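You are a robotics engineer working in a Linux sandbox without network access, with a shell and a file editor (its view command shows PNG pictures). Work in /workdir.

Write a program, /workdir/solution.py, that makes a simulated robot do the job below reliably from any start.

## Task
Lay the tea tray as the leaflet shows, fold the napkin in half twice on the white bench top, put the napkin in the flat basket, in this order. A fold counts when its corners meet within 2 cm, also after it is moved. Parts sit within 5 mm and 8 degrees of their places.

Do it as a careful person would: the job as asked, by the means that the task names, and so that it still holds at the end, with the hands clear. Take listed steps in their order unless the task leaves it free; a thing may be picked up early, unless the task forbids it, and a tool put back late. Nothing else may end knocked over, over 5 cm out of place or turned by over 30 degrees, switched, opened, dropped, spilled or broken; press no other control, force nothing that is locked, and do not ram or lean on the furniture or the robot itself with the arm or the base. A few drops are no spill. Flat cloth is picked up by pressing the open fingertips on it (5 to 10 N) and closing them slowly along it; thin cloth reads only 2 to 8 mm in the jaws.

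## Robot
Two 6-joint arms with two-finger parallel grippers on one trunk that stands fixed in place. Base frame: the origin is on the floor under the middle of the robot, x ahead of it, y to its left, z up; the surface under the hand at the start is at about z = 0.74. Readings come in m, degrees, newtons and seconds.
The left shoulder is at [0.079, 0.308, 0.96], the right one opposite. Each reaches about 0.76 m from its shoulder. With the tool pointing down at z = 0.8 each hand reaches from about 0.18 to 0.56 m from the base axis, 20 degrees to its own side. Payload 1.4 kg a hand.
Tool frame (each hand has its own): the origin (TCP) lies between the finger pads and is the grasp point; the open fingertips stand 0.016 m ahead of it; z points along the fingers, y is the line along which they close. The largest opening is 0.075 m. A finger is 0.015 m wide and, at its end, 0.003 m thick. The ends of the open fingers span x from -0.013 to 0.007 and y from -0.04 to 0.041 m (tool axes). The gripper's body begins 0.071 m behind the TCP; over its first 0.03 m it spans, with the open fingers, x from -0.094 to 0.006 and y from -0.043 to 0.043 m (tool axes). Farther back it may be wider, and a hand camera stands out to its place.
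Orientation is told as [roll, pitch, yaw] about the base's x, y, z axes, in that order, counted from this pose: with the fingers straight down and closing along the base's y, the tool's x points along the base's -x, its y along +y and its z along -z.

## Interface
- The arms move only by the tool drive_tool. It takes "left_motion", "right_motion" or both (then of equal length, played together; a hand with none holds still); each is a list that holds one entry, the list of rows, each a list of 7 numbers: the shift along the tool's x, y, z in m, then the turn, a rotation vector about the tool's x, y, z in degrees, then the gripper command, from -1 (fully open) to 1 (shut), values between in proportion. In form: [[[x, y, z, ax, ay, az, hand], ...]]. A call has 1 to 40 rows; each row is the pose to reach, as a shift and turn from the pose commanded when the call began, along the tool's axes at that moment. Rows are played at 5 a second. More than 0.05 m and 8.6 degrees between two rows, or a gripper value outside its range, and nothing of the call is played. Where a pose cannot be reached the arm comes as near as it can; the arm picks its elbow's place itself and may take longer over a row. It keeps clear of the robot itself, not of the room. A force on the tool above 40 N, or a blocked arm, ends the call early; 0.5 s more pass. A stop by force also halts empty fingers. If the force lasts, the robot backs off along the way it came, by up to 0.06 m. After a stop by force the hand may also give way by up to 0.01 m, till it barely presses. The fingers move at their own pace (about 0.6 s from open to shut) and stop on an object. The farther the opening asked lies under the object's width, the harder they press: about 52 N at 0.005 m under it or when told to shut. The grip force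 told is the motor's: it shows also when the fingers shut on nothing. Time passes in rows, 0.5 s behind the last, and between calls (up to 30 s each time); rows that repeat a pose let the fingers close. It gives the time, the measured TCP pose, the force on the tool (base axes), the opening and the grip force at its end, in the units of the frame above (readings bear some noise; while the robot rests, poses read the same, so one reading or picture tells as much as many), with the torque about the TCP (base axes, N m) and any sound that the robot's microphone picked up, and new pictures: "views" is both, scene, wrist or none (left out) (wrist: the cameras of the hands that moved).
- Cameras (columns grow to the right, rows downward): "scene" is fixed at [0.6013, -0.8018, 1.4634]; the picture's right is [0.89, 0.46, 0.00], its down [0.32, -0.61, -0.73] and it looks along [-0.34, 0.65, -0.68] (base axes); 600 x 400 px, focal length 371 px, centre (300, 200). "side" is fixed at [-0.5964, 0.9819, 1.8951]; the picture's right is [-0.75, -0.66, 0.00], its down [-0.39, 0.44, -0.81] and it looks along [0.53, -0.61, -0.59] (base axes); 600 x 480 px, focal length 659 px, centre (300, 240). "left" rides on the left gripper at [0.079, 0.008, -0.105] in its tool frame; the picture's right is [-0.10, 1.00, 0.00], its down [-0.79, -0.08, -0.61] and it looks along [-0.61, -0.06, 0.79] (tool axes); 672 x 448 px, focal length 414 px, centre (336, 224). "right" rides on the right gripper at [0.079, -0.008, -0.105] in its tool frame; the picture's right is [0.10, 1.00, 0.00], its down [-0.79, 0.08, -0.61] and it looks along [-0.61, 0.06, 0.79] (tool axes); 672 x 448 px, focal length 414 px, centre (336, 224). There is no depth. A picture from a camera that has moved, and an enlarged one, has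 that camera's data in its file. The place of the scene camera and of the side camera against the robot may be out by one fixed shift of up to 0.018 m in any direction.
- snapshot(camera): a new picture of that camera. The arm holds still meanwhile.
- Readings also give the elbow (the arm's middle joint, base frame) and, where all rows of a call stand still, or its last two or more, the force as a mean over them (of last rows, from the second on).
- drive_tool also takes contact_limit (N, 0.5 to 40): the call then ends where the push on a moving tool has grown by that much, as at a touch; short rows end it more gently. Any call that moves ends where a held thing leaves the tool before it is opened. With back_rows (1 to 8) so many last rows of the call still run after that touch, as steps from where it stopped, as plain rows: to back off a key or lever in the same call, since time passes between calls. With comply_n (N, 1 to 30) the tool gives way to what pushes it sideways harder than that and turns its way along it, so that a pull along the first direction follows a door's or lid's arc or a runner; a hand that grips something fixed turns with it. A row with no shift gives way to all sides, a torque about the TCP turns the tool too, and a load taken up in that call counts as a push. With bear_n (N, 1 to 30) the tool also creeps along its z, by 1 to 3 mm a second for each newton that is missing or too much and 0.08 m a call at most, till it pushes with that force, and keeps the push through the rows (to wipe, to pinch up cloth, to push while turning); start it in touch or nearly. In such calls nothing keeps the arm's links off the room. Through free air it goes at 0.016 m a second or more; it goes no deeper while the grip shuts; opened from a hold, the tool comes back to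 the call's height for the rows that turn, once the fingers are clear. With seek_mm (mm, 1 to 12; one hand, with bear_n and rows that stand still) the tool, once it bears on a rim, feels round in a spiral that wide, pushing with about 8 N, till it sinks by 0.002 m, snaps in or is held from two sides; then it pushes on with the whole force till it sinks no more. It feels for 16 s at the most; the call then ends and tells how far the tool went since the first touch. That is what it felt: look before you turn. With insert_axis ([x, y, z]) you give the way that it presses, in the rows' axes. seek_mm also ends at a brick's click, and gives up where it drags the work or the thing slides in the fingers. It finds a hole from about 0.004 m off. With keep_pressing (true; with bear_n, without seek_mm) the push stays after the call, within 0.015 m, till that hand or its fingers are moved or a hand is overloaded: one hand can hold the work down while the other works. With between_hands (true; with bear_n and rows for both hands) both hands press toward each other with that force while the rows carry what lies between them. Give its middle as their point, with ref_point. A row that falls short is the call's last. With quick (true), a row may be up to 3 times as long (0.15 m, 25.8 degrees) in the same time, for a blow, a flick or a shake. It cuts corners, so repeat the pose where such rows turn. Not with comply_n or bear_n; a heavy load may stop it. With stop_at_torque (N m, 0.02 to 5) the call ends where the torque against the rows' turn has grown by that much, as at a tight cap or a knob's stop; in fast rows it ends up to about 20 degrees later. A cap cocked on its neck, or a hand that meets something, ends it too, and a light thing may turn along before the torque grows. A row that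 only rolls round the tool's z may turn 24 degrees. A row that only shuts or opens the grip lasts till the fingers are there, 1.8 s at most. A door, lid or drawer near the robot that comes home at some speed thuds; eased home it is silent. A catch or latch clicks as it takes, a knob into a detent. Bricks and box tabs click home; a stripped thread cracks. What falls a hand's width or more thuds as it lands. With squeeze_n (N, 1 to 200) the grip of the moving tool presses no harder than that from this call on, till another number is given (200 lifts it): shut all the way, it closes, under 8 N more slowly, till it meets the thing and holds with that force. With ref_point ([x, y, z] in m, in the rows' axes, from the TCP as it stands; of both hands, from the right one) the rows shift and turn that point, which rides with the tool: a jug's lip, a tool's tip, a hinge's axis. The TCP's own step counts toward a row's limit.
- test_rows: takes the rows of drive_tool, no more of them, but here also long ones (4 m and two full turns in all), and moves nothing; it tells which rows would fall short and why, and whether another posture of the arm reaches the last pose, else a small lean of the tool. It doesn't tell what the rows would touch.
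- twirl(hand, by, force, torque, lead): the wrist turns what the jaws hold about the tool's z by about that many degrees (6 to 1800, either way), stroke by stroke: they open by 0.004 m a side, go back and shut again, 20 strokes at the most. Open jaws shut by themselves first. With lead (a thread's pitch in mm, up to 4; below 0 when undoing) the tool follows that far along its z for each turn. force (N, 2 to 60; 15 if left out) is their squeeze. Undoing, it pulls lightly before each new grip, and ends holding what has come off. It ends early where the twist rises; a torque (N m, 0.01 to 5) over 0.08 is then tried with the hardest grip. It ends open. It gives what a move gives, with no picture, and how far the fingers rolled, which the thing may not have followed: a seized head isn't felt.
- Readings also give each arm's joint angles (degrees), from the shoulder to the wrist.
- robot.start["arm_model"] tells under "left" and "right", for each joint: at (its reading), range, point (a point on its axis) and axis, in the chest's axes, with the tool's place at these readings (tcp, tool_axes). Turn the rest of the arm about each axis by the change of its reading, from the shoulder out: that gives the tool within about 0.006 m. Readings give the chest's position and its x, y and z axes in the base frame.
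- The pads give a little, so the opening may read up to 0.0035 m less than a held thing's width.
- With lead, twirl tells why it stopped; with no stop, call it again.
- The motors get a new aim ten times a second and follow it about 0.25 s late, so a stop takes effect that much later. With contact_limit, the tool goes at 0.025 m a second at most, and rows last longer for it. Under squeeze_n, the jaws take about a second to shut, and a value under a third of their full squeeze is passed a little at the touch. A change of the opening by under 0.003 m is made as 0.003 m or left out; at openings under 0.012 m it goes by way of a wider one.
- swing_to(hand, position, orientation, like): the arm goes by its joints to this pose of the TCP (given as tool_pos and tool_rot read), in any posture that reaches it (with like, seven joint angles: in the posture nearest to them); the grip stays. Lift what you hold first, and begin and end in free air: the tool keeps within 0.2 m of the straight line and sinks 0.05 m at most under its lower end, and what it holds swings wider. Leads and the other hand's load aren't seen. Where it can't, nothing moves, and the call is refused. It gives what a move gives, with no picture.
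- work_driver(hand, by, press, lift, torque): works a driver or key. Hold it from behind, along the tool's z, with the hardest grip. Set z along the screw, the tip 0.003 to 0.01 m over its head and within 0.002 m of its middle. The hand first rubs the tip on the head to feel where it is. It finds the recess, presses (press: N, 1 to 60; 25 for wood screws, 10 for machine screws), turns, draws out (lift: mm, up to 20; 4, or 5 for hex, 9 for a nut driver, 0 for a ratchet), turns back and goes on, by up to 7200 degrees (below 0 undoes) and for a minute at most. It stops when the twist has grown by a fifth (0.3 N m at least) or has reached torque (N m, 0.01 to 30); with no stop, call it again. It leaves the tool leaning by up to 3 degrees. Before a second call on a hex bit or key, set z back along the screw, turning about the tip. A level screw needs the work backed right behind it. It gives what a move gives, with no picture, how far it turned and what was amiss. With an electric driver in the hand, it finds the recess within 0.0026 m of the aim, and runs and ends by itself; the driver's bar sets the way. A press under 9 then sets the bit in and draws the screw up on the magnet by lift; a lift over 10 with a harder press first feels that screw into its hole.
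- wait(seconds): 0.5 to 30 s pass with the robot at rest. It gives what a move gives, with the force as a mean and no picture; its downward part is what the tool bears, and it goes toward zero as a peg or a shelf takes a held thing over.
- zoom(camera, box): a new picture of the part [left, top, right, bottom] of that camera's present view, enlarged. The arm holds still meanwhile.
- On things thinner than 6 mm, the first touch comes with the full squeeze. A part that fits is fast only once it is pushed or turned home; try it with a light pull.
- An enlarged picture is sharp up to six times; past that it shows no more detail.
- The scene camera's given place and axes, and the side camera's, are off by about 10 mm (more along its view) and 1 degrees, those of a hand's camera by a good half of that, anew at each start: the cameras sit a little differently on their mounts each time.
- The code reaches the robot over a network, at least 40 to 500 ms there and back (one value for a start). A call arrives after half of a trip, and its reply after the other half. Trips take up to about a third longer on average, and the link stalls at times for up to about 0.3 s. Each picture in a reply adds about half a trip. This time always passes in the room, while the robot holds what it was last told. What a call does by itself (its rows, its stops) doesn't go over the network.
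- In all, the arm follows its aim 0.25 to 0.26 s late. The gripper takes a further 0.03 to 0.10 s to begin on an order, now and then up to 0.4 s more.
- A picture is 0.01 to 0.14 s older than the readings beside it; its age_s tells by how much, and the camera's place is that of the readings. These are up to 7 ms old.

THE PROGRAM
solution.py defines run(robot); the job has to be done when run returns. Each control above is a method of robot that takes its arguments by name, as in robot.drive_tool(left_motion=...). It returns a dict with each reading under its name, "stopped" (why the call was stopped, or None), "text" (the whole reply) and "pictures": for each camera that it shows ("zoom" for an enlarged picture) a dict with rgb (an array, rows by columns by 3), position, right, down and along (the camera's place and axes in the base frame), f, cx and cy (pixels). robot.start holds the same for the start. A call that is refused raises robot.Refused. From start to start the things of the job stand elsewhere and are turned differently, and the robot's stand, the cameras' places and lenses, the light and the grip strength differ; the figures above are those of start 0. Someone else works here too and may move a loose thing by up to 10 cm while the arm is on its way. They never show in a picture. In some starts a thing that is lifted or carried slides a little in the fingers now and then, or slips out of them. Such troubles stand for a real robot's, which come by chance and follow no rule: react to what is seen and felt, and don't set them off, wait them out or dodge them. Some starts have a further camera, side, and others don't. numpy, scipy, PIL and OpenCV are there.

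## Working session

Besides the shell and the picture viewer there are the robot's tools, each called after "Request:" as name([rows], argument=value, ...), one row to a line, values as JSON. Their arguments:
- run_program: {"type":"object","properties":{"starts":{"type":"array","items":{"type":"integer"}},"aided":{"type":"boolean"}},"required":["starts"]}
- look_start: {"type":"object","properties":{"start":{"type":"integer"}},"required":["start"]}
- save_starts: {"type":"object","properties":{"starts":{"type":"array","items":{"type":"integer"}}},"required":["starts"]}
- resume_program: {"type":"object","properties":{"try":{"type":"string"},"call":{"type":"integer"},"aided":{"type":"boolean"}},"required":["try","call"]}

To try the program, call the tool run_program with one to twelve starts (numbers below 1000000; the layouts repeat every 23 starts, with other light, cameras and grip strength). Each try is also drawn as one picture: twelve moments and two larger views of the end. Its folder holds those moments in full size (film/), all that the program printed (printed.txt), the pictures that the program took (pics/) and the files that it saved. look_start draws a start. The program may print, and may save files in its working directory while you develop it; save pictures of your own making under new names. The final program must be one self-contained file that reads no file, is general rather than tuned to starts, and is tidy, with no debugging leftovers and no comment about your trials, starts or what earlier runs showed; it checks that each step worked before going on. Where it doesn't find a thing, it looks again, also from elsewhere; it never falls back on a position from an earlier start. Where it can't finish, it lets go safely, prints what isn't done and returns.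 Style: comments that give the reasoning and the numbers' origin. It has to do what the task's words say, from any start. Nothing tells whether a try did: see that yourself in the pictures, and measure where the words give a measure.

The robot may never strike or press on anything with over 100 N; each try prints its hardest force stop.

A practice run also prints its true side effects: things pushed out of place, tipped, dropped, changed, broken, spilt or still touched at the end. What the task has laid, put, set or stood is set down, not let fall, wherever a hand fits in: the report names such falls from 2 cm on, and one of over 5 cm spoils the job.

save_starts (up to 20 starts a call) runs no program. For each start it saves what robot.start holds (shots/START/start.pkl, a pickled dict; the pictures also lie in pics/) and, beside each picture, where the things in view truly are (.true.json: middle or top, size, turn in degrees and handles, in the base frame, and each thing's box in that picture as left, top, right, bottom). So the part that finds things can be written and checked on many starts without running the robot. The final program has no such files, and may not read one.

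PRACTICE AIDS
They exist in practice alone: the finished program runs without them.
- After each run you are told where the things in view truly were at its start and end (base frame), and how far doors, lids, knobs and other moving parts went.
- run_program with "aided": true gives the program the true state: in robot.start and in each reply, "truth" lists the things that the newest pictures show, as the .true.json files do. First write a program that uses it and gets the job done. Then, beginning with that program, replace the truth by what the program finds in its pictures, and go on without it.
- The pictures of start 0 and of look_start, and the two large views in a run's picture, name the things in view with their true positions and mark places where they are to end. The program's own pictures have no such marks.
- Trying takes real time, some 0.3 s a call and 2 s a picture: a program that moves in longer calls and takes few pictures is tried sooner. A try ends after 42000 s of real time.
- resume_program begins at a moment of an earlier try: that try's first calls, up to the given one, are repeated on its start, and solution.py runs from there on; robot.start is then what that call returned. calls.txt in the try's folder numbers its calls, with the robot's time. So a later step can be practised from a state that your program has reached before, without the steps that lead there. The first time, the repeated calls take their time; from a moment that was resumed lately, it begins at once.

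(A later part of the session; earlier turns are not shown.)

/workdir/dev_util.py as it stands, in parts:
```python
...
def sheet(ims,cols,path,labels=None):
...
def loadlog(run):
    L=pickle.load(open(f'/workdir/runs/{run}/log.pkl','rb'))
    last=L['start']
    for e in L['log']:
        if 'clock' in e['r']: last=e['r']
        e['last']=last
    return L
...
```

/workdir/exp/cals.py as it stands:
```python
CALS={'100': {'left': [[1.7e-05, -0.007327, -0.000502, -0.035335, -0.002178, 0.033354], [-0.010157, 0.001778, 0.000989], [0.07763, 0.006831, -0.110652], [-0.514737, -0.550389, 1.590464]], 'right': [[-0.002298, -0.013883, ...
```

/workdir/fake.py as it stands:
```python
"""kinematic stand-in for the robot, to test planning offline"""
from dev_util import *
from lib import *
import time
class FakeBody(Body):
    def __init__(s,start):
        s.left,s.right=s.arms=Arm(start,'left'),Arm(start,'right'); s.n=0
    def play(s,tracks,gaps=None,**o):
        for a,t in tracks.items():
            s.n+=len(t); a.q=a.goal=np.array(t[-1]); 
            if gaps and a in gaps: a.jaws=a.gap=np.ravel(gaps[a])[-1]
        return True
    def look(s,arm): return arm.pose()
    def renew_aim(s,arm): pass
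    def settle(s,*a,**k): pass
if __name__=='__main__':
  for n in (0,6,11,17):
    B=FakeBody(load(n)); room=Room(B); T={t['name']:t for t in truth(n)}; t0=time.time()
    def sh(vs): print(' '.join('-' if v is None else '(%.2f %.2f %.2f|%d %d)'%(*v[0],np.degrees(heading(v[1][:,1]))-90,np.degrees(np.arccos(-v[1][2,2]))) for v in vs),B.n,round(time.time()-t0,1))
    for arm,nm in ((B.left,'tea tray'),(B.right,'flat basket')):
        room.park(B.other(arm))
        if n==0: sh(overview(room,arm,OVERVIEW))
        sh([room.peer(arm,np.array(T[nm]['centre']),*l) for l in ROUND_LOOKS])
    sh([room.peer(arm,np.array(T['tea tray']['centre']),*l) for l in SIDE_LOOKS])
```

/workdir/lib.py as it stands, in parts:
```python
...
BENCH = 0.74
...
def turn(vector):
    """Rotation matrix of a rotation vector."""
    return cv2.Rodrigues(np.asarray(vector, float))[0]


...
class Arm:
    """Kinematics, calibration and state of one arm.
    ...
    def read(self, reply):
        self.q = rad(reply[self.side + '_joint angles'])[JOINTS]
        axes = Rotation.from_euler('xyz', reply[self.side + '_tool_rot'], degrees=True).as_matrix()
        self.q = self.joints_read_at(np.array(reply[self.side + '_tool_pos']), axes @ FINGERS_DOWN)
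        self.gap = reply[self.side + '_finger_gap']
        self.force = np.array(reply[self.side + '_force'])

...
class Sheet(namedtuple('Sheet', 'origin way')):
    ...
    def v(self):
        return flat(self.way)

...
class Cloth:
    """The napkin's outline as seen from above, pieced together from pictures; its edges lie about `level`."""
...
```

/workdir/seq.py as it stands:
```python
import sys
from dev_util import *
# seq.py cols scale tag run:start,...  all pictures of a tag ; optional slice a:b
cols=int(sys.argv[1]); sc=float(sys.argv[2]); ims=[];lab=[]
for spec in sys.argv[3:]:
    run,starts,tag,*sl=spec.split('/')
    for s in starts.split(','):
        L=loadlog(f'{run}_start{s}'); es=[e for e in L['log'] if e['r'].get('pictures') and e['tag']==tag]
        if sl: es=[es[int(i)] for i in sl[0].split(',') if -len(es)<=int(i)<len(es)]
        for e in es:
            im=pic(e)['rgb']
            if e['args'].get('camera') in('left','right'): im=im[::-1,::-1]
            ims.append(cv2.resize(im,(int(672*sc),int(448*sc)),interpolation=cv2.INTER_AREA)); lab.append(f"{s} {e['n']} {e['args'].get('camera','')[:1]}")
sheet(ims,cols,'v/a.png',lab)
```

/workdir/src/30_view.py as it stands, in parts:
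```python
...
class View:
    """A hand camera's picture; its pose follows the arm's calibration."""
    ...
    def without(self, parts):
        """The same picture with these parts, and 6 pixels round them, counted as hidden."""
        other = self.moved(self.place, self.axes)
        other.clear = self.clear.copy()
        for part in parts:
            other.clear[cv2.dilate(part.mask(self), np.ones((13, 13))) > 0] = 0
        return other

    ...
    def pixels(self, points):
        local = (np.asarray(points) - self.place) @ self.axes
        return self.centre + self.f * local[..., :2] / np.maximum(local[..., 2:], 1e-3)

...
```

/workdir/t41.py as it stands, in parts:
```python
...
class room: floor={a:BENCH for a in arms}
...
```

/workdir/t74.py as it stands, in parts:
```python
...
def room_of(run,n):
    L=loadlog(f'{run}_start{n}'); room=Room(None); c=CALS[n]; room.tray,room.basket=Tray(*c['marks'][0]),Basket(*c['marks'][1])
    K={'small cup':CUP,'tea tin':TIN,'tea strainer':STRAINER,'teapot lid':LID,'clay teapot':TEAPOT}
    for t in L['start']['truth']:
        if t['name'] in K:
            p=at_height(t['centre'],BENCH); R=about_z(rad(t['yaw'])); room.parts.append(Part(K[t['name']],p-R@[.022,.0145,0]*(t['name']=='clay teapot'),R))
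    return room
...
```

```bash
cd /workdir; cat exp/nap.py; head -c 600 exp/cals.py; python3 seq.py 4 0.5 039/100,101,102,103,104,108,112,21/cornerview/0
```

```text
import os,re
def setup(robot):
    n=re.search(r'start(\d+)',os.getcwd()).group(1)
    if 'arm_model' not in robot.start or 'scene' not in robot.start.get('pictures',{}):
        first=pickle.load(open(f'/workdir/runs/{FIRST_RUN}_start{n}/log.pkl','rb'))['start']
        now={**first,**robot.start,'pictures':first['pictures']}; robot=LOG[0]=Logged(robot); robot.start=robot.last=now; things=first['truth']
        B=Body(type('R',(),{'start':first})); B.robot=robot
        for a in B.arms: a.read(now); a.jaws=a.gap
    else:
        robot=LOG[0]=Logged(robot); B=Body(robot); things=robot.start['truth']
    room=Room(B); c=CALS[n]
    for a in B.arms:
        o,sh,m,r=map(np.array,c[a.side]); a.offset,a.shift,a.mount,a.mount_axes=o,sh,m,turn(r); B.renew_aim(a)
    room.tray,room.basket=Tray(*c['marks'][0]),Basket(*c['marks'][1]); room.unknown=0; room.leaflet=Leaflet([.69,0,BENCH],0.,1.)
    K={'small cup':CUP,'tea tin':TIN,'tea strainer':STRAINER,'teapot lid':LID,'clay teapot':TEAPOT}
    for t in things:
        if t['name'] in K:
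            p=at_height(t['centre'],BENCH); R=about_z(rad(t['yaw']))
            room.parts.append(Part(K[t['name']],p-R@[.022,.0145,0]*(t['name']=='clay teapot'),R))
    return robot,room,n
FIRST_RUN='031'
def nap(robot,label=''):
    for t in robot.last.get('truth',[]):
        if t['name']=='napkin':
            C=np.array(t['own_corners']); d=lambda i,j:((C[i]-C[j])*1e3@about_z(getattr(nap,'ang',0.))).round().astype(int)[:2].tolist()
            if label: trace('NAP',label,'top %d'%((t['top_z']-BENCH)*1e3),'open',t['lies_open'],'x',d(3,0),d(2,1),'y',d(0,1),d(3,2),'max %d'%(cdist(C,C).max()*1e3),'z',((C[:,2]-BENCH)*1e3).round().astype(int))
            return C
def shot(robot,at,half=55):
    p=robot.start['pictures']['scene']; l=np.array([p['right'],p['down'],p['along']])@(at-p['position']); u=np.array([p['cx'],p['cy']])+p['f']*l[:2]/l[2]
    robot.zoom(camera='scene',box=[int(u[0]-1.5*half),int(u[1]-half),int(u[0]+1.5*half),int(u[1]+half)])
CALS={'100': {'left': [[1.7e-05, -0.007327, -0.000502, -0.035335, -0.002178, 0.033354], [-0.010157, 0.001778, 0.000989], [0.07763, 0.006831, -0.110652], [-0.514737, -0.550389, 1.590464]], 'right': [[-0.002298, -0.013883, 0.010166, 0.013935, -0.022783, 0.030121], [0.007458, -0.002355, -0.00433], [0.080503, -0.009368, -0.10361], [-0.542121, -0.49041, 1.411438]], 'marks': [[0.32022, 0.42244, 4.94334], [0.3009, -0.31864, -0.03425]]}, '101': {'left': [[3e-05, -0.004366, 2.2e-05, -0.015201, 0.02342, 0.062297], [-0.005288, -0.001201, 0.001969], [0.08093, 0.005921, -0.106758], [-0.499296, -0.536396, 1
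```

View /workdir/v/a.png

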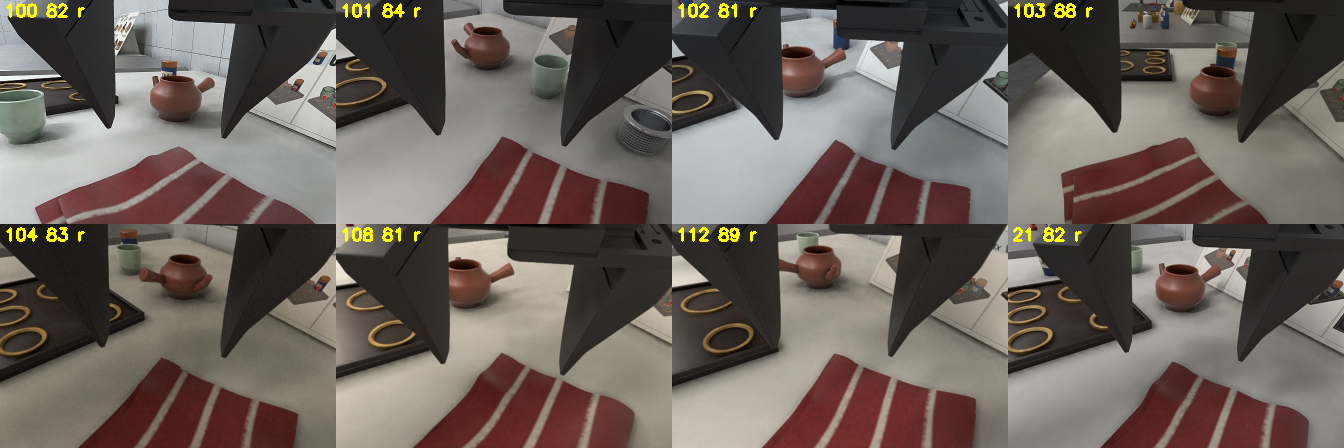

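```bash
cd /workdir; python3 seq.py 4 0.5 039/100,101,102,103,104,108,112,21/packetview/0; cp v/a.png v/b.png; python3 seq.py 4 0.5 039/106/flat 039/106/strip 039/107/strip 039/111/apex; python3 - <<'E'
from dev_util import *
L=loadlog('039_start111')
for e in L['log'][-6:]: print(e['n'],e['call'],e['tag'],list(e['r'].get('pictures',{})))
L=loadlog('039_start107')
for e in L['log'][-10:]: print(e['n'],e['call'],e['tag'],e['r'].get('right_tool_pos'),e['r'].get('right_force'),e['r'].get('right_finger_gap'))
print([ (k,v) for t in L['log'][-1]['r']['truth'] if t['name']=='napkin' for k,v in t.items()])
E
```

```text
64 drive_tool  []
65 drive_tool  []
66 drive_tool  []
67 zoom apex ['zoom']
68 drive_tool  []
69 snapshot  ['left']
36 drive_tool strip [0.5087, -0.2023, 0.9487] [8.2, 2.0, 2.8] 0.075
37 snapshot strip None None None
38 drive_tool  [0.2886, 0.0552, 0.8045] [-2.5, -5.0, 1.9] 0.04
39 drive_tool  [0.2883, 0.0546, 0.7717] [-0.8, -0.9, 1.2] 0.04
40 drive_tool  [0.2895, 0.0543, 0.7701] [-0.2, 1.3, -0.5] 0.04
41 drive_tool  [0.2895, 0.0533, 0.7612] [-1.4, -2.2, 5.8] 0.04
42 drive_tool  [0.305, 0.0672, 0.7631] [0.2, 1.6, 0.9] 0.04
43 drive_tool  [0.3054, 0.0661, 0.7591] [-2.9, -2.2, 3.0] 0.012
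44 drive_tool  [0.3056, 0.0664, 0.7586] [-1.5, -1.9, 3.0] 0.0
45 drive_tool  [0.3057, 0.0664, 0.7586] [-1.6, -1.9, 2.2] 0.0
[('name', 'napkin'), ('centre', [0.457, -0.003, 0.742]), ('corners', [[0.417, 0.164, 0.741], [0.31, 0.065, 0.74], [0.492, -0.169, 0.741], [0.606, -0.071, 0.741]]), ('top_z', 0.758), ('own_corners', [[0.417, 0.164, 0.741], [0.606, -0.071, 0.741], [0.605, -0.071, 0.742], [0.412, 0.155, 0.742]]), ('lies_open', 0.53)]
```

View /workdir/v/b.png

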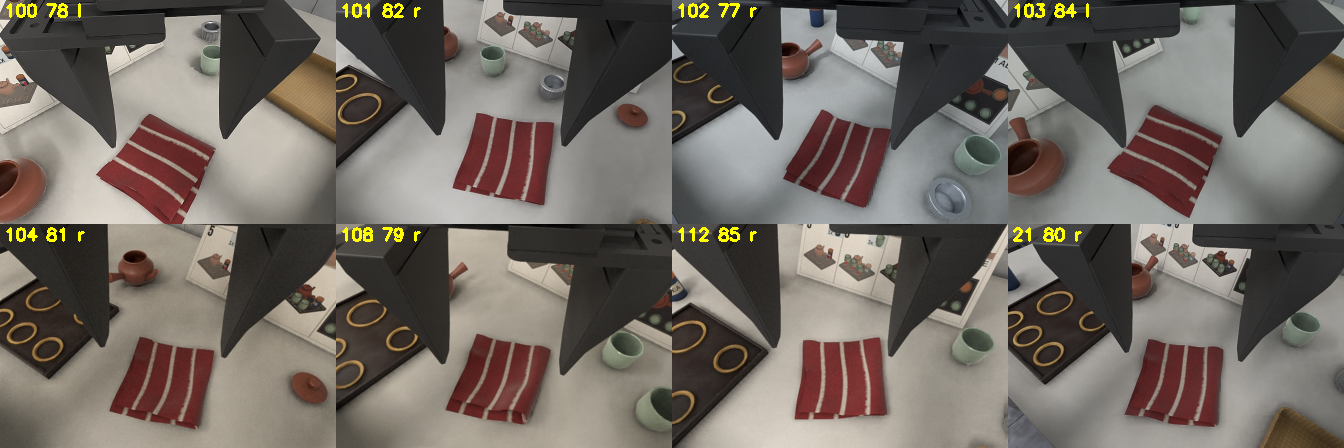

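View /workdir/v/a.png

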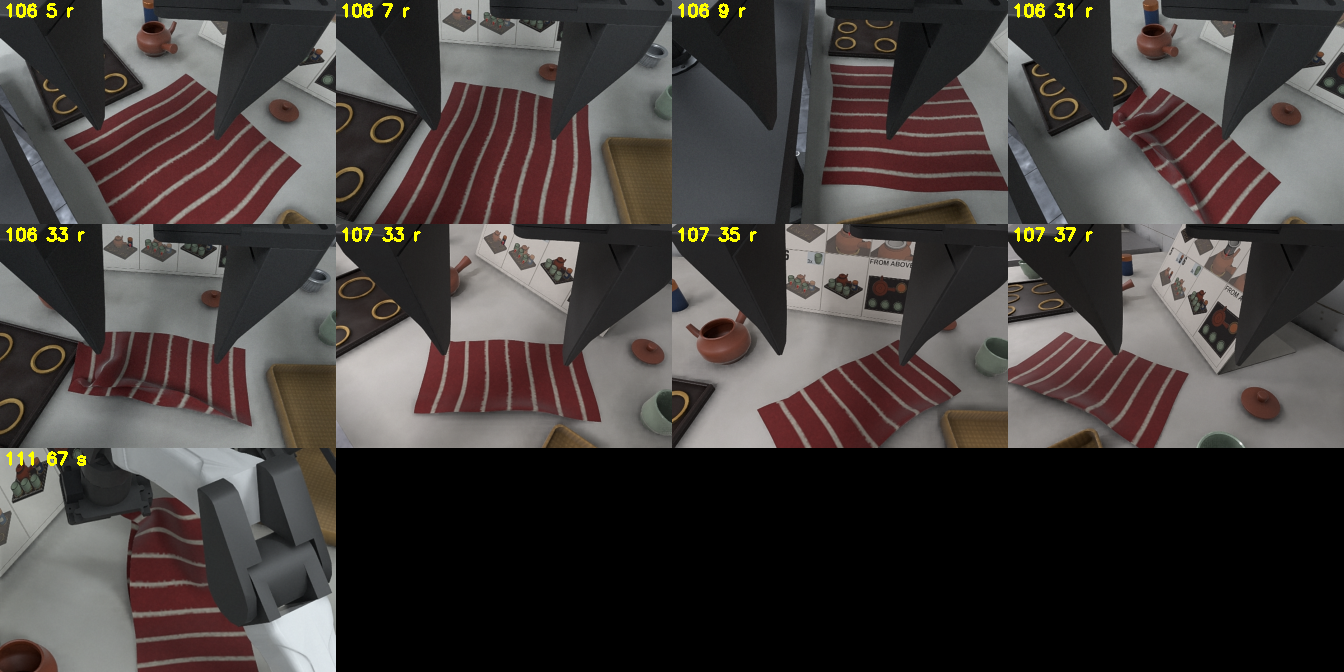

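```bash
cd /workdir; cat t73.py; cat t74.py; cat t70.py; python3 t73.py 039 100,107,101,102,103,104,108,109,111,112,21 0 2>&1 | cut -c1-200 | head -60
```

```text
# the right hand's poses at the crease grip, against the true corners
import sys; from fake import *
exec(open('exp/cals.py').read())
def arms(L,n):
    out={}
    for side in('left','right'):
        a=Arm(L['start'],side); o,sh,m,r=map(np.array,CALS[n][side]); a.offset,a.shift,a.mount,a.mount_axes=o,sh,m,turn(r); out[side]=a
    return out
def corners(r):
    t=[t for t in r.get('truth',[]) if t['name']=='napkin']; return np.array(t[0]['own_corners'])[[2,1,0,3]] if t else None
if __name__=='__main__':
  run=sys.argv[1]
  for n in sys.argv[2].split(','):
    L=loadlog(f'{run}_start{n}'); a=arms(L,n)['right']; log=L['log']
    ks=[i for i,e in enumerate(log) if e['args'].get('squeeze_n')==30 and 'left_motion' not in e['args']]
    k=ks[0]; C=corners(log[k-8]['last']); left,right=C[2:].mean(0),C[:2].mean(0); f=Sheet(left,heading(right-left)+np.pi/2).moved(0,-148)
    print(n,end=': ')
    for i in range(k-int(sys.argv[3]),k+2):
        e=log[i]
        if e['call']!='drive_tool' or 'right_motion' not in e['args']: continue
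        a.read(e['r']); R=a.pose()[1]; y=R[:,1]*np.sign(R[2,1]); low=a.tips()-a.gap/2*y
        print('%d:%s g%.1f F%.0f'%(len(e['args']['right_motion'][0]),str(f.local(low).round().astype(int).tolist()).replace(' ',''),a.gap*1e3,a.force[2]),end='  ')
    print('lean %.0f'%np.degrees(np.arcsin(y[2])))
from t70 import *
import pickle
def room_of(run,n):
    L=loadlog(f'{run}_start{n}'); room=Room(None); c=CALS[n]; room.tray,room.basket=Tray(*c['marks'][0]),Basket(*c['marks'][1])
    K={'small cup':CUP,'tea tin':TIN,'tea strainer':STRAINER,'teapot lid':LID,'clay teapot':TEAPOT}
    for t in L['start']['truth']:
        if t['name'] in K:
            p=at_height(t['centre'],BENCH); R=about_z(rad(t['yaw'])); room.parts.append(Part(K[t['name']],p-R@[.022,.0145,0]*(t['name']=='clay teapot'),R))
    return room
def top(v,f,us,vs,z,k=3):
    g=grid_over([vs[0],us[0]],[vs[1],us[1]],1/k); P=f.at(g[...,1:],g[...,:1],z); return sample(v.rgb,v.pixels(P))[::-1].copy(),lambda p:(int((f.local(p)[0]-us[0])*k),int((vs[1]-f.local(p)[1])*k))
if __name__=='__main__':
  ims=[]
  for n in sys.argv[1].split(','):
    V=views('038',n,'strip'); C=V[0][1]; room=room_of('038',n); cloth=Cloth(room,[v for v,_ in V],BENCH+.005)
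    left,right=C[2:].mean(0),C[:2].mean(0); f=Sheet(left,heading(right-left)+np.pi/2).moved(0,-148)
    seen=cloth.near_left(f.way); print(n,f.local(seen.origin).round(),np.degrees(seen.way-f.way).round(1),[int(f.local(cloth.hem(f.at(u,70),-f.v))[1]) for u in (10,20,50,100,150,200,250,290)],[int(f.local(cloth.hem(f.at(u,70),f.v))[1]) for u in (10,20,50,100,150,200,250,290)],[int(f.local(cloth.hem(f.at(150,v),-f.u))[0]) for v in (20,70,130)])
    for v,_ in V[:2]:
        im,px=top(v,f,(-30,335),(-25,175),3,2)
        for p in cloth.outline[::3]: cv2.circle(im,px(p),1,(0,255,255),-1)
        for p in list(C)+[f.at(0,0),f.at(304,0)]: cv2.circle(im,px(p),3,(0,255,0),-1)
        ims.append(im)
  sheet(ims[:6],2,'v/a.png')
import sys
from fake import *
exec(open('exp/cals.py').read())
def views(run,n,tag):
    L=loadlog(f'{run}_start{n}'); out=[]
    for e in L['log']:
        if e['tag']==tag and e['call']=='snapshot':
            side=e['args']['camera']; a=Arm(L['start'],side); o,sh,m,r=map(np.array,CALS[n][side]); a.offset,a.shift,a.mount,a.mount_axes=o,sh,m,turn(r); a.read(e['last'])
            C=np.array([t for t in e['last']['truth'] if t['name']=='napkin'][0]['own_corners'])[[2,1,0,3]]; out.append((View(pic(e),a),C))
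    return out
if __name__=='__main__':
  ims=[]
  for n in '101 103 104 106 108 109 111 20 6 8'.split():
    for tag,idx in (('enter',[2,3]),('midB',[0,1])):
      for v,C in views('037',n,tag):
        P=v.pixels(C[idx]); c=P.mean(0).astype(int); t=tint_of(v,NAPKIN)*v.clear
        im=v.rgb.copy(); m=(t>.5).astype(np.uint8)
        f=lambda x:cv2.resize(cv2.copyMakeBorder(x,60,60,60,60,0)[c[1]+15:c[1]+105,c[0]+15:c[0]+105],None,fx=3,fy=3,interpolation=cv2.INTER_NEAREST)
        im=f(im); cs=cv2.findContours(f(m),cv2.RETR_LIST,cv2.CHAIN_APPROX_NONE)[0]; cv2.drawContours(im,cs,-1,(0,255,255),1)
        for p,col in zip(P,((255,255,0),(0,255,0))): cv2.circle(im,tuple(((p-c+45)*3).astype(int).tolist()),3,col,-1)
        ims.append(im)
  sheet(ims[::2]+ims[1::2],5,'v/a.png')
100: 1:[17,15,3] g2.0 F1  3:[17,14,3] g2.0 F2  lean 20
107: 1:[20,7,0] g0.0 F3  3:[20,7,0] g0.0 F2  lean 12
101: 1:[19,15,0] g2.1 F1  3:[19,15,0] g1.8 F1  lean 20
102: 1:[18,11,4] g2.1 F2  3:[18,11,4] g2.1 F2  lean 20
103: 1:[21,17,4] g2.0 F4  3:[20,17,5] g2.0 F4  lean 21
104: 1:[15,15,12] g2.0 F5  3:[15,15,12] g1.8 F6  lean 22
108: 1:[19,12,5] g2.0 F4  3:[19,12,5] g2.0 F3  lean 20
109: 1:[26,14,5] g1.9 F4  3:[26,14,5] g1.7 F4  lean 22
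111: 1:[18,15,2] g2.2 F1  3:[18,15,2] g2.2 F1  lean 20
112: 1:[22,13,1] g2.1 F2  3:[22,13,1] g2.1 F3  lean 20
21: 1:[24,14,3] g2.0 F2  3:[24,14,3] g2.0 F2  lean 20
```

```bash
cd /workdir; for d in runs/038_start*; do if grep -q gripped $d/trace.txt; then echo == ${d##*start}; grep -E "VARI|done|packet|gripped|entry| in |basket" $d/trace.txt | cut -c1-170; fi; done; grep -n -i -A22 "def carry\|def stow\|basket" exp/w.py | head -70; for d in runs/033_start*; do echo == ${d##*start}; tail -7 $d/trace.txt | cut -c1-150; done | head -70
```

```text
== 107
2 VARIANT 0 13
83 done [-7,-12,-1] [0,0,-1] [-4,9,-1] [11,3,2] at [-3,150,2] MAX 23 15.7 19.7 
87 packet [-5,-13,-1] [0,0,-1] [-5,8,-1] [10,5,2] at [-7,143,2] MAX 23 75.0 75.0 140
99 gripped [-11,-15,-1] [-4,-1,-1] [-5,10,-1] [20,6,2] at [-2,145,2] MAX 38 75.0 1.6 
102 entry [-11,14,-1] [-1,5,-1] [11,2,-1] [1,-22,2] at [96,227,2] MAX 38 75.0 1.6 
105 in [-12,14,-1] [-3,8,0] [7,8,-1] [8,-29,1] at [76,75,6] MAX 47 75.0 1.6 
108 basket [-13,13,-1] [-3,8,-1] [7,8,-1] [9,-28,2] at [76,76,6] MAX 46 75.0 74.7 
== 111
2 VARIANT 0 22
83 done [11,3,-1] [4,5,-1] [-18,-5,-1] [3,-2,3] at [-6,147,2] MAX 30 16.1 19.7 
87 packet [11,4,-1] [4,5,-1] [-18,-7,-1] [3,-2,3] at [1,146,2] MAX 30 74.6 74.9 146
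100 gripped [10,4,-1] [4,5,0] [-19,-4,-1] [5,-4,1] at [4,148,2] MAX 30 74.6 9.6 
103 entry [4,-10,-1] [6,-4,0] [0,20,-1] [-10,-6,1] at [102,219,2] MAX 30 74.6 9.4 
106 in [9,-10,-1] [9,-1,-1] [-5,19,-1] [-12,-8,2] at [87,60,6] MAX 32 74.6 9.4 
109 basket [9,-10,-1] [9,-1,-1] [-5,19,-1] [-12,-7,2] at [85,26,6] MAX 32 74.6 74.6 
18:def carry(robot,room,s,high):
19-    H=room.body.right; f=flap_of(s); u,v=f.u,f.v; C=nap(robot); d=lambda g:np.degrees(g[3:]).round().astype(int)
20:    N=at_height(C.mean(0),BENCH); k=room.basket; way=min(k.yaw+np.arange(-4,5)*np.pi/2,key=lambda t:abs(t-np.pi/2)); w=flat(way); nose=N-.143*u-.072*v
21-    def style(tilt,spin):
22-        g=grip(H,nose+.013*u+.003*UP,s.way+np.pi/2,20,tilt,spin); op=g.shifted(.008*UP); st=[(.048,[op.shifted(-.02*u)]),(.048,[op]),(0.,[g.shifted(.03*UP-.005*u)._replace(lean=rad(l)) for l in (40,30,20)])]
23-        for a,z,leans in((.135,high,(45,35,25)),(.08,high,(45,35,25)),(0,.05,(40,30,20)),(-.05,.04,(30,20,10)),(-.06,.02,(30,20,10))):
24-            st.append((.03*(z<.021),[grip(H,at_height(k.place+a*w,BENCH+z),way,l,tilt,spin) for l in leans]))
25-        return abs(tilt),st
26-    st=plan(room,[[style(t,90) for t in (0,-10,-20,10)]])
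27-    if not st: raise Trouble('no carry %s'%WHY[-8:])
28-    a,lv=tube_grip(room,st[0][0],st[1][0],.048); st=[[g.shifted(lv*UP)] for g, in st]
29-    def say(label):
30-        C=nap(robot); R=about_z(way-np.pi/2); trace(label,*[np.round((C[i]-C[0])@R*1e3).astype(int) for i in (3,2,1)],'max %d'%(cdist(C,C).max()*1e3),((C[0]-k.place)@R*1e3).round())
31-    move(room,[[a],st[2]],.008); say('LIFT %.1f'%(H.gap*1e3)); picture(robot,'held',nose+.06*u)
32-    move(room,st[2:5],.012); say('rim'); picture(robot,'rim',k.place+.12*w); move(room,st[4:],.012); say('laid'); picture(robot,'laid',k.place)
33:    jaws(room,st[-1],st[-1],.004,.03); move(room,[st[-1],[st[-1][0].backed(.05)]],.008); room.park(H); say('BASKET'); picture(robot,'basket',k.place)
34-@guarded
35-def run(robot,room,n):
36-    i=STARTS.index(n); C=nap(robot); napkin=Strip(C.mean(0),heading((C[[3,2]]-C[[0,1]]).mean(0)))
37-    for strip in strips(room,napkin)[:150]:
38-        st=second_fold(room,flap_of(strip)) and first_fold(room,napkin,strip)
39-        if st: break
40-    else: raise Trouble('no plan')
41-    trace('FIRST',strip.middle,strip.way); centre_fold(robot,room,st,strip); s=strip_now(robot); tell(robot,s,'F1')
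42-    st=second_fold(room,flap_of(s))
43-    if not st:
44-        trace('moved plan'); st=[[g._replace(tips=s.middle+about_z(s.way-strip.way)@(g.tips-strip.middle),way=g.way+s.way-strip.way) for g in gs] for gs in second_fold(room,flap_of(strip))]
45-    fold2(robot,room,s,st,i); carry(robot,room,s,(.05,.07)[i%2])
== 100
62 PACKET bR[289,169,30] tR[310,166,7] bL[298,152,1] tL[283,179,1] 74.9 74.7
62 max 34
69 touch right -2.6 3.6
77 LIFT 1.6 [24,-21,0] [16,8,2] [19,-24,10] max 33 [175.,444.,1.]
79 rim [26,-17,0] [16,15,4] [23,-23,9] max 38 [65.,197.,1.]
81 laid [25,-14,0] [-11,48,11] [23,-16,1] max 72 [63.,74.,5.]
85 BASKET [25,-14,0] [-12,48,11] [23,-15,1] max 72 [63.,74.,5.]
== 101
36 fin bR[7,117,6] tR[-2,122,8] bL[309,146,1] tL[297,156,1] 1.8 75.0
43 in bR[7,116,6] tR[-2,122,8] bL[309,146,1] tL[297,156,1] 1.8 63.9
46 grip bR[15,130,16] tR[5,136,19] bL[286,156,1] tL[283,162,1] 1.8 2.1
48 top bR[147,132,107] tR[142,136,116] bL[287,156,1] tL[284,162,1] 1.8 2.1
49 rel [-21.,10.,29.] [-26.,14.,38.]
55 down bR[255,142,40] tR[252,144,49] bL[306,150,1] tL[305,156,1] 1.8 2.3
57 GAVE UP the left arm does not reach that far ['run2212', 'run2274', 'fold22243', 'move1951', 'move_pinches2098']
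== 102
59 PACKET bR[317,183,6] tR[357,182,6] bL[324,182,1] tL[318,190,1] 75.0 75.0
59 max 39
65 touch right -0.8 3.6
72 LIFT 1.5 [6,-7,0] [5,32,0] [0,-15,3] max 47 [302.,447.,1.]
74 rim [8,-7,0] [2,32,0] [2,-16,3] max 48 [83.,192.,1.]
76 laid [8,-6,0] [-3,12,23] [4,-14,4] max 33 [65.,77.,5.]
80 BASKET [8,-7,0] [-2,12,18] [4,-14,4] max 30 [65.,77.,5.]
== 103
62 PACKET bR[315,163,4] tR[349,155,1] bL[320,154,1] tL[318,162,1] 74.9 74.9
62 max 34
68 touch right -2.9 3.3
73 LIFT 11.7 [7,-2,0] [-1,28,0] [9,-18,5] max 47 [241.,436.,1.]
75 rim [8,-2,0] [0,28,0] [10,-27,2] max 55 [76.,183.,1.]
77 laid [4,1,1] [-13,17,34] [15,-29,5] max 61 [68.,82.,5.]
81 BASKET [4,1,1] [-13,16,34] [15,-28,6] max 59 [68.,82.,5.]
== 104
57 PACKET bR[294,182,12] tR[292,191,11] bL[315,181,1] tL[313,175,2] 74.9 75.1
57 max 27
64 touch right 1.6 5.3
72 LIFT 0.0 [-6,1,1] [-2,-25,10] [-9,-19,11] max 27 [340.,400.,1.]
74 rim [-6,1,1] [-2,-25,10] [-9,-19,11] max 27 [340.,400.,1.]
76 laid [-6,1,1] [-2,-25,10] [-9,-19,11] max 27 [340.,400.,1.]
80 BASKET [-6,1,1] [-2,-25,10] [-9,-19,11] max 27 [340.,400.,1.]
== 108
62 PACKET bR[294,149,11] tR[321,146,18] bL[300,153,1] tL[296,146,2] 75.0 75.0
62 max 29
69 touch right 0.7 3.5
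77 LIFT 1.6 [-7,-4,1] [-5,22,16] [-3,-11,9] max 33 [238.,436.,1.]
79 rim [-7,-3,1] [-5,30,0] [-5,-11,4] max 41 [87.,168.,1.]
81 laid [-6,-2,1] [-9,25,14] [-3,-9,5] max 35 [83.,64.,5.]
85 BASKET [-6,-2,1] [-9,25,14] [-2,-8,5] max 34 [83.,64.,5.]
== 11
63 PACKET bR[309,155,17] tR[352,160,8] bL[329,154,1] tL[322,157,1] 74.9 74.9
63 max 44
69 touch right -1.3 4.0
77 LIFT 2.1 [4,-5,0] [5,23,0] [-3,-18,16] max 44 [236.,437.,1.]
79 rim [4,-7,0] [2,20,0] [-3,-24,16] max 47 [65.,205.,1.]
81 laid [3,-8,0] [1,18,5] [-4,-24,16] max 43 [68.,76.,5.]
85 BASKET [3,-7,0] [1,19,4] [-4,-22,16] max 43 [68.,75.,5.]
== 111
14 shut l [-2.1,1.,0.6] 10.3 0.0026 r [-2.6,0.8,0.8] 8.3 0.0022
16 up [0.0024, 0.0022]
16 draw [27, 22, 21, 24]
22 F1 bR[2,146,1] tR[0,150,2] bL[304,150,1] tL[302,146,2] 40.3 40.1
22 SECOND [0.446,-0.039,0.74] A [20,-25,90] [45,0,-90] B [28,0,140] [30,0,140] sp 19
29 touch left 6.7 9.0
34 GAVE UP empty ['run2212', 'run2274', 'fold22235']
== 19
2 FIRST [0.445,-0.04,0.74] -0.13962634015954636
11 press l [-1.7,-0.8,1.] 10.1 0.0548 r [0.2,1.1,1.] 9.5 0.0548
13 shut l [-4.1,-0.1,0.8] 11.9 0.002 r [-4.3,-0.4,0.6] 10.6 0.0
15 stopped stopped in row 4 (right hand): the held thing left the tool; the commanded pose is now the measured one
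15 GAVE UP stopped ['run2212', 'run2270', 'centre_fold2225', 'pinch_up1989', 'nip1987', 'ease_off1980', 'move1951']
```

```bash
cd /workdir; cat > t80.py <<'E'
from t74 import *
run=sys.argv[1]; ims=[]
for n in sys.argv[2].split(','):
    L=loadlog(f'{run}_start{n}'); room=room_of(run,n)
    es=[e for e in L['log'] if e['call']=='snapshot' and e['args']['camera']=='left' and e['tag']=='' and e['r'].get('pictures') and e['last']['left_finger_gap']<.01]
    if not es: continue
    e=es[0]; a=Arm(L['start'],'left'); o,sh,m,r=map(np.array,CALS[n]['left']); a.offset,a.shift,a.mount,a.mount_axes=o,sh,m,turn(r); a.read(e['last']); v=View(pic(e),a)
    C=np.array([t for t in e['last']['truth'] if t['name']=='napkin'][0]['own_corners'])[[2,1,0,3]]
    im=v.rgb.copy(); im[v.without(room.parts).clear<.5]//=2
    cl=Cloth(room,[v],BENCH+.002)
    for p,s in zip(v.pixels(cl.outline),cl.sure): cv2.circle(im,tuple(p.astype(int).tolist()),1,(255,255,0) if s else (0,0,255),-1)
    for p in v.pixels(C[:2]): cv2.circle(im,tuple(p.astype(int).tolist()),3,(0,255,0),-1)
    ims.append(im[::-1,::-1])
sheet(ims,2,'v/a.png')
E
python3 t80.py 039 111,100,109,104; cat src/30_view.py
```

```text
# ---------------------------------------------------------------- pictures

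class View:
    """A hand camera's picture; its pose follows the arm's calibration."""

    def __init__(self, picture, arm):
        self.rgb = np.asarray(picture['rgb'])[..., :3]
        self.f, self.centre = picture['f'], np.array([picture['cx'], picture['cy']])
        self.size = np.array(self.rgb.shape[1::-1])
        self.place = np.array(picture['position'], float)
        self.axes = squared_up(np.array([picture['right'], picture['down'], picture['along']]).T)
        self.arm, self.tints = arm, {}
        tool = self.axes @ turn(MOUNTS[arm.side][1]).T
        self.q, self.gap = arm.joints_read_at(self.place - tool @ MOUNTS[arm.side][0], tool), arm.gap
        self.recalibrate()

    def recalibrate(self):
        place, axes = self.arm.pose(self.q)
        self.place, self.axes = place + axes @ self.arm.mount, axes @ self.arm.mount_axes

    def moved(self, place, axes):
        """The same picture, taken for one from another camera pose."""
        other = copy(self)
        other.place, other.axes, other.colour = place, axes, self.colour
        return other

    def without(self, parts):
        """The same picture with these parts, and 6 pixels round them, counted as hidden."""
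        other = self.moved(self.place, self.axes)
        other.clear = self.clear.copy()
        for part in parts:
            other.clear[cv2.dilate(part.mask(self), np.ones((13, 13))) > 0] = 0
        return other

    def changed(self, change):
        return self.moved(self.place + change[:3], turn(change[3:]) @ self.axes)

    def pixels(self, points):
        local = (np.asarray(points) - self.place) @ self.axes
        return self.centre + self.f * local[..., :2] / np.maximum(local[..., 2:], 1e-3)

    def edge(self, points, ways, outward):
        """Pixels of points on edges that run along `ways`, and the edges' outward normals in the picture."""
        pixels = self.pixels(points)
        normals = unit(self.pixels(points + 1e-4 * ways) - pixels + 1e-12)[:, ::-1] * [1, -1]
        return pixels, normals * np.sign(((self.pixels(points + 1e-4 * outward) - pixels) * normals).sum(axis=1))[:, None]

    def rays(self, pixels):
        local = (np.asarray(pixels, float) - self.centre) / self.f
        return np.concatenate([local, np.ones_like(local[..., :1])], axis=-1) @ self.axes.T

    def on_level(self, pixels, z):
        rays = self.rays(pixels)
        return self.place + rays * (z - self.place[2]) / np.minimum(rays[..., 2:], -1e-3)

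    def inside(self, pixels, margin=2):
        return ((pixels > margin) & (pixels < self.size - margin)).all(axis=-1)

    @cached_property
    def clear(self):
        """1 where the picture shows the room, 0 where the camera's own gripper is in the way."""
        mask = np.ones(self.rgb.shape[:2], np.uint8)
        outlines = finger_pixels(self, self.arm.mount, self.arm.mount_axes, FINGER_SHADOW)
        for outline in outlines:
            cv2.fillPoly(mask, [np.round(outline).astype(np.int32)], 0)
        mask[int(outlines[:, 0, 1].min()) - 45:] = 0
        return cv2.erode(mask, np.ones((5, 5), np.uint8)).astype(np.float32)

    def shows(self, pixels, margin=2):
        return self.inside(pixels, margin) & (sample(self.clear, pixels) > 0.99)

    @cached_property
    def colour(self):
        """The picture with its cast and exposure taken out: the white bench is about (1, 1, 1)."""
        rgb = self.rgb.astype(np.float32) + 2
        pixels = grid_over([2, 2], self.size, 4)
        spots = self.on_level(pixels, BENCH)
        on_bench = (spots[..., 0] > 0.2) & (spots[..., 0] < 0.85) & (abs(spots[..., 1]) < 0.75) & self.shows(pixels)
        some = sample(rgb, pixels)[on_bench]
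        grey = some[(some.min(axis=1) > 0.8 * some.max(axis=1)) & (some[:, 1] > 0.45 * self.arm.white[1])]
        if len(grey) > 500:
            self.arm.white = np.median(grey[grey[:, 1] >= np.percentile(grey[:, 1], 50)], axis=0)
        return rgb / self.arm.white

    def from_above(self, image, grid, z):
        """An image of this view, redrawn on a grid of places (..., 2) at height z; 0 where unseen."""
        pixels = self.pixels(np.concatenate([grid, np.full(grid.shape[:-1] + (1,), z)], axis=-1))
        return sample(image * self.clear, pixels) * self.inside(pixels)


def grid_over(low, high, step):
    return np.stack(np.meshgrid(np.arange(low[0], high[0], step), np.arange(low[1], high[1], step),
                                indexing='ij'), axis=-1)


def ramp(values, zero, one):
    return np.clip((values - zero) / (one - zero), 0, 1).astype(np.float32)


def sample(image, pixels):
    """Image values at sub-pixel places; the last axis is the colour, if there is one."""
    where = np.asarray(pixels, np.float32).reshape(-1, pixels.shape[-2], 2) - 0.5
    values = cv2.remap(image, where, None, cv2.INTER_LINEAR, borderMode=cv2.BORDER_REPLICATE)
    return values.reshape(pixels.shape[:-1] + image.shape[2:])


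def peak_of(curves):
    """Sub-sample place and height of each row's highest point."""
    rows = np.arange(len(curves))
    best = curves[:, 1:-1].argmax(axis=1) + 1
    a, b, c = curves[rows, best - 1], curves[rows, best], curves[rows, best + 1]
    return best + np.clip(0.5 * (a - c) / np.minimum(a - 2 * b + c, -1e-9), -0.5, 0.5), b


def across(pixels, normals, reach):
    """Half-pixel steps along the normals, and the places that they lead to."""
    steps = np.arange(-reach, reach + 0.25, 0.5)
    return steps, pixels[:, None] + normals[:, None] * steps[:, None]
```

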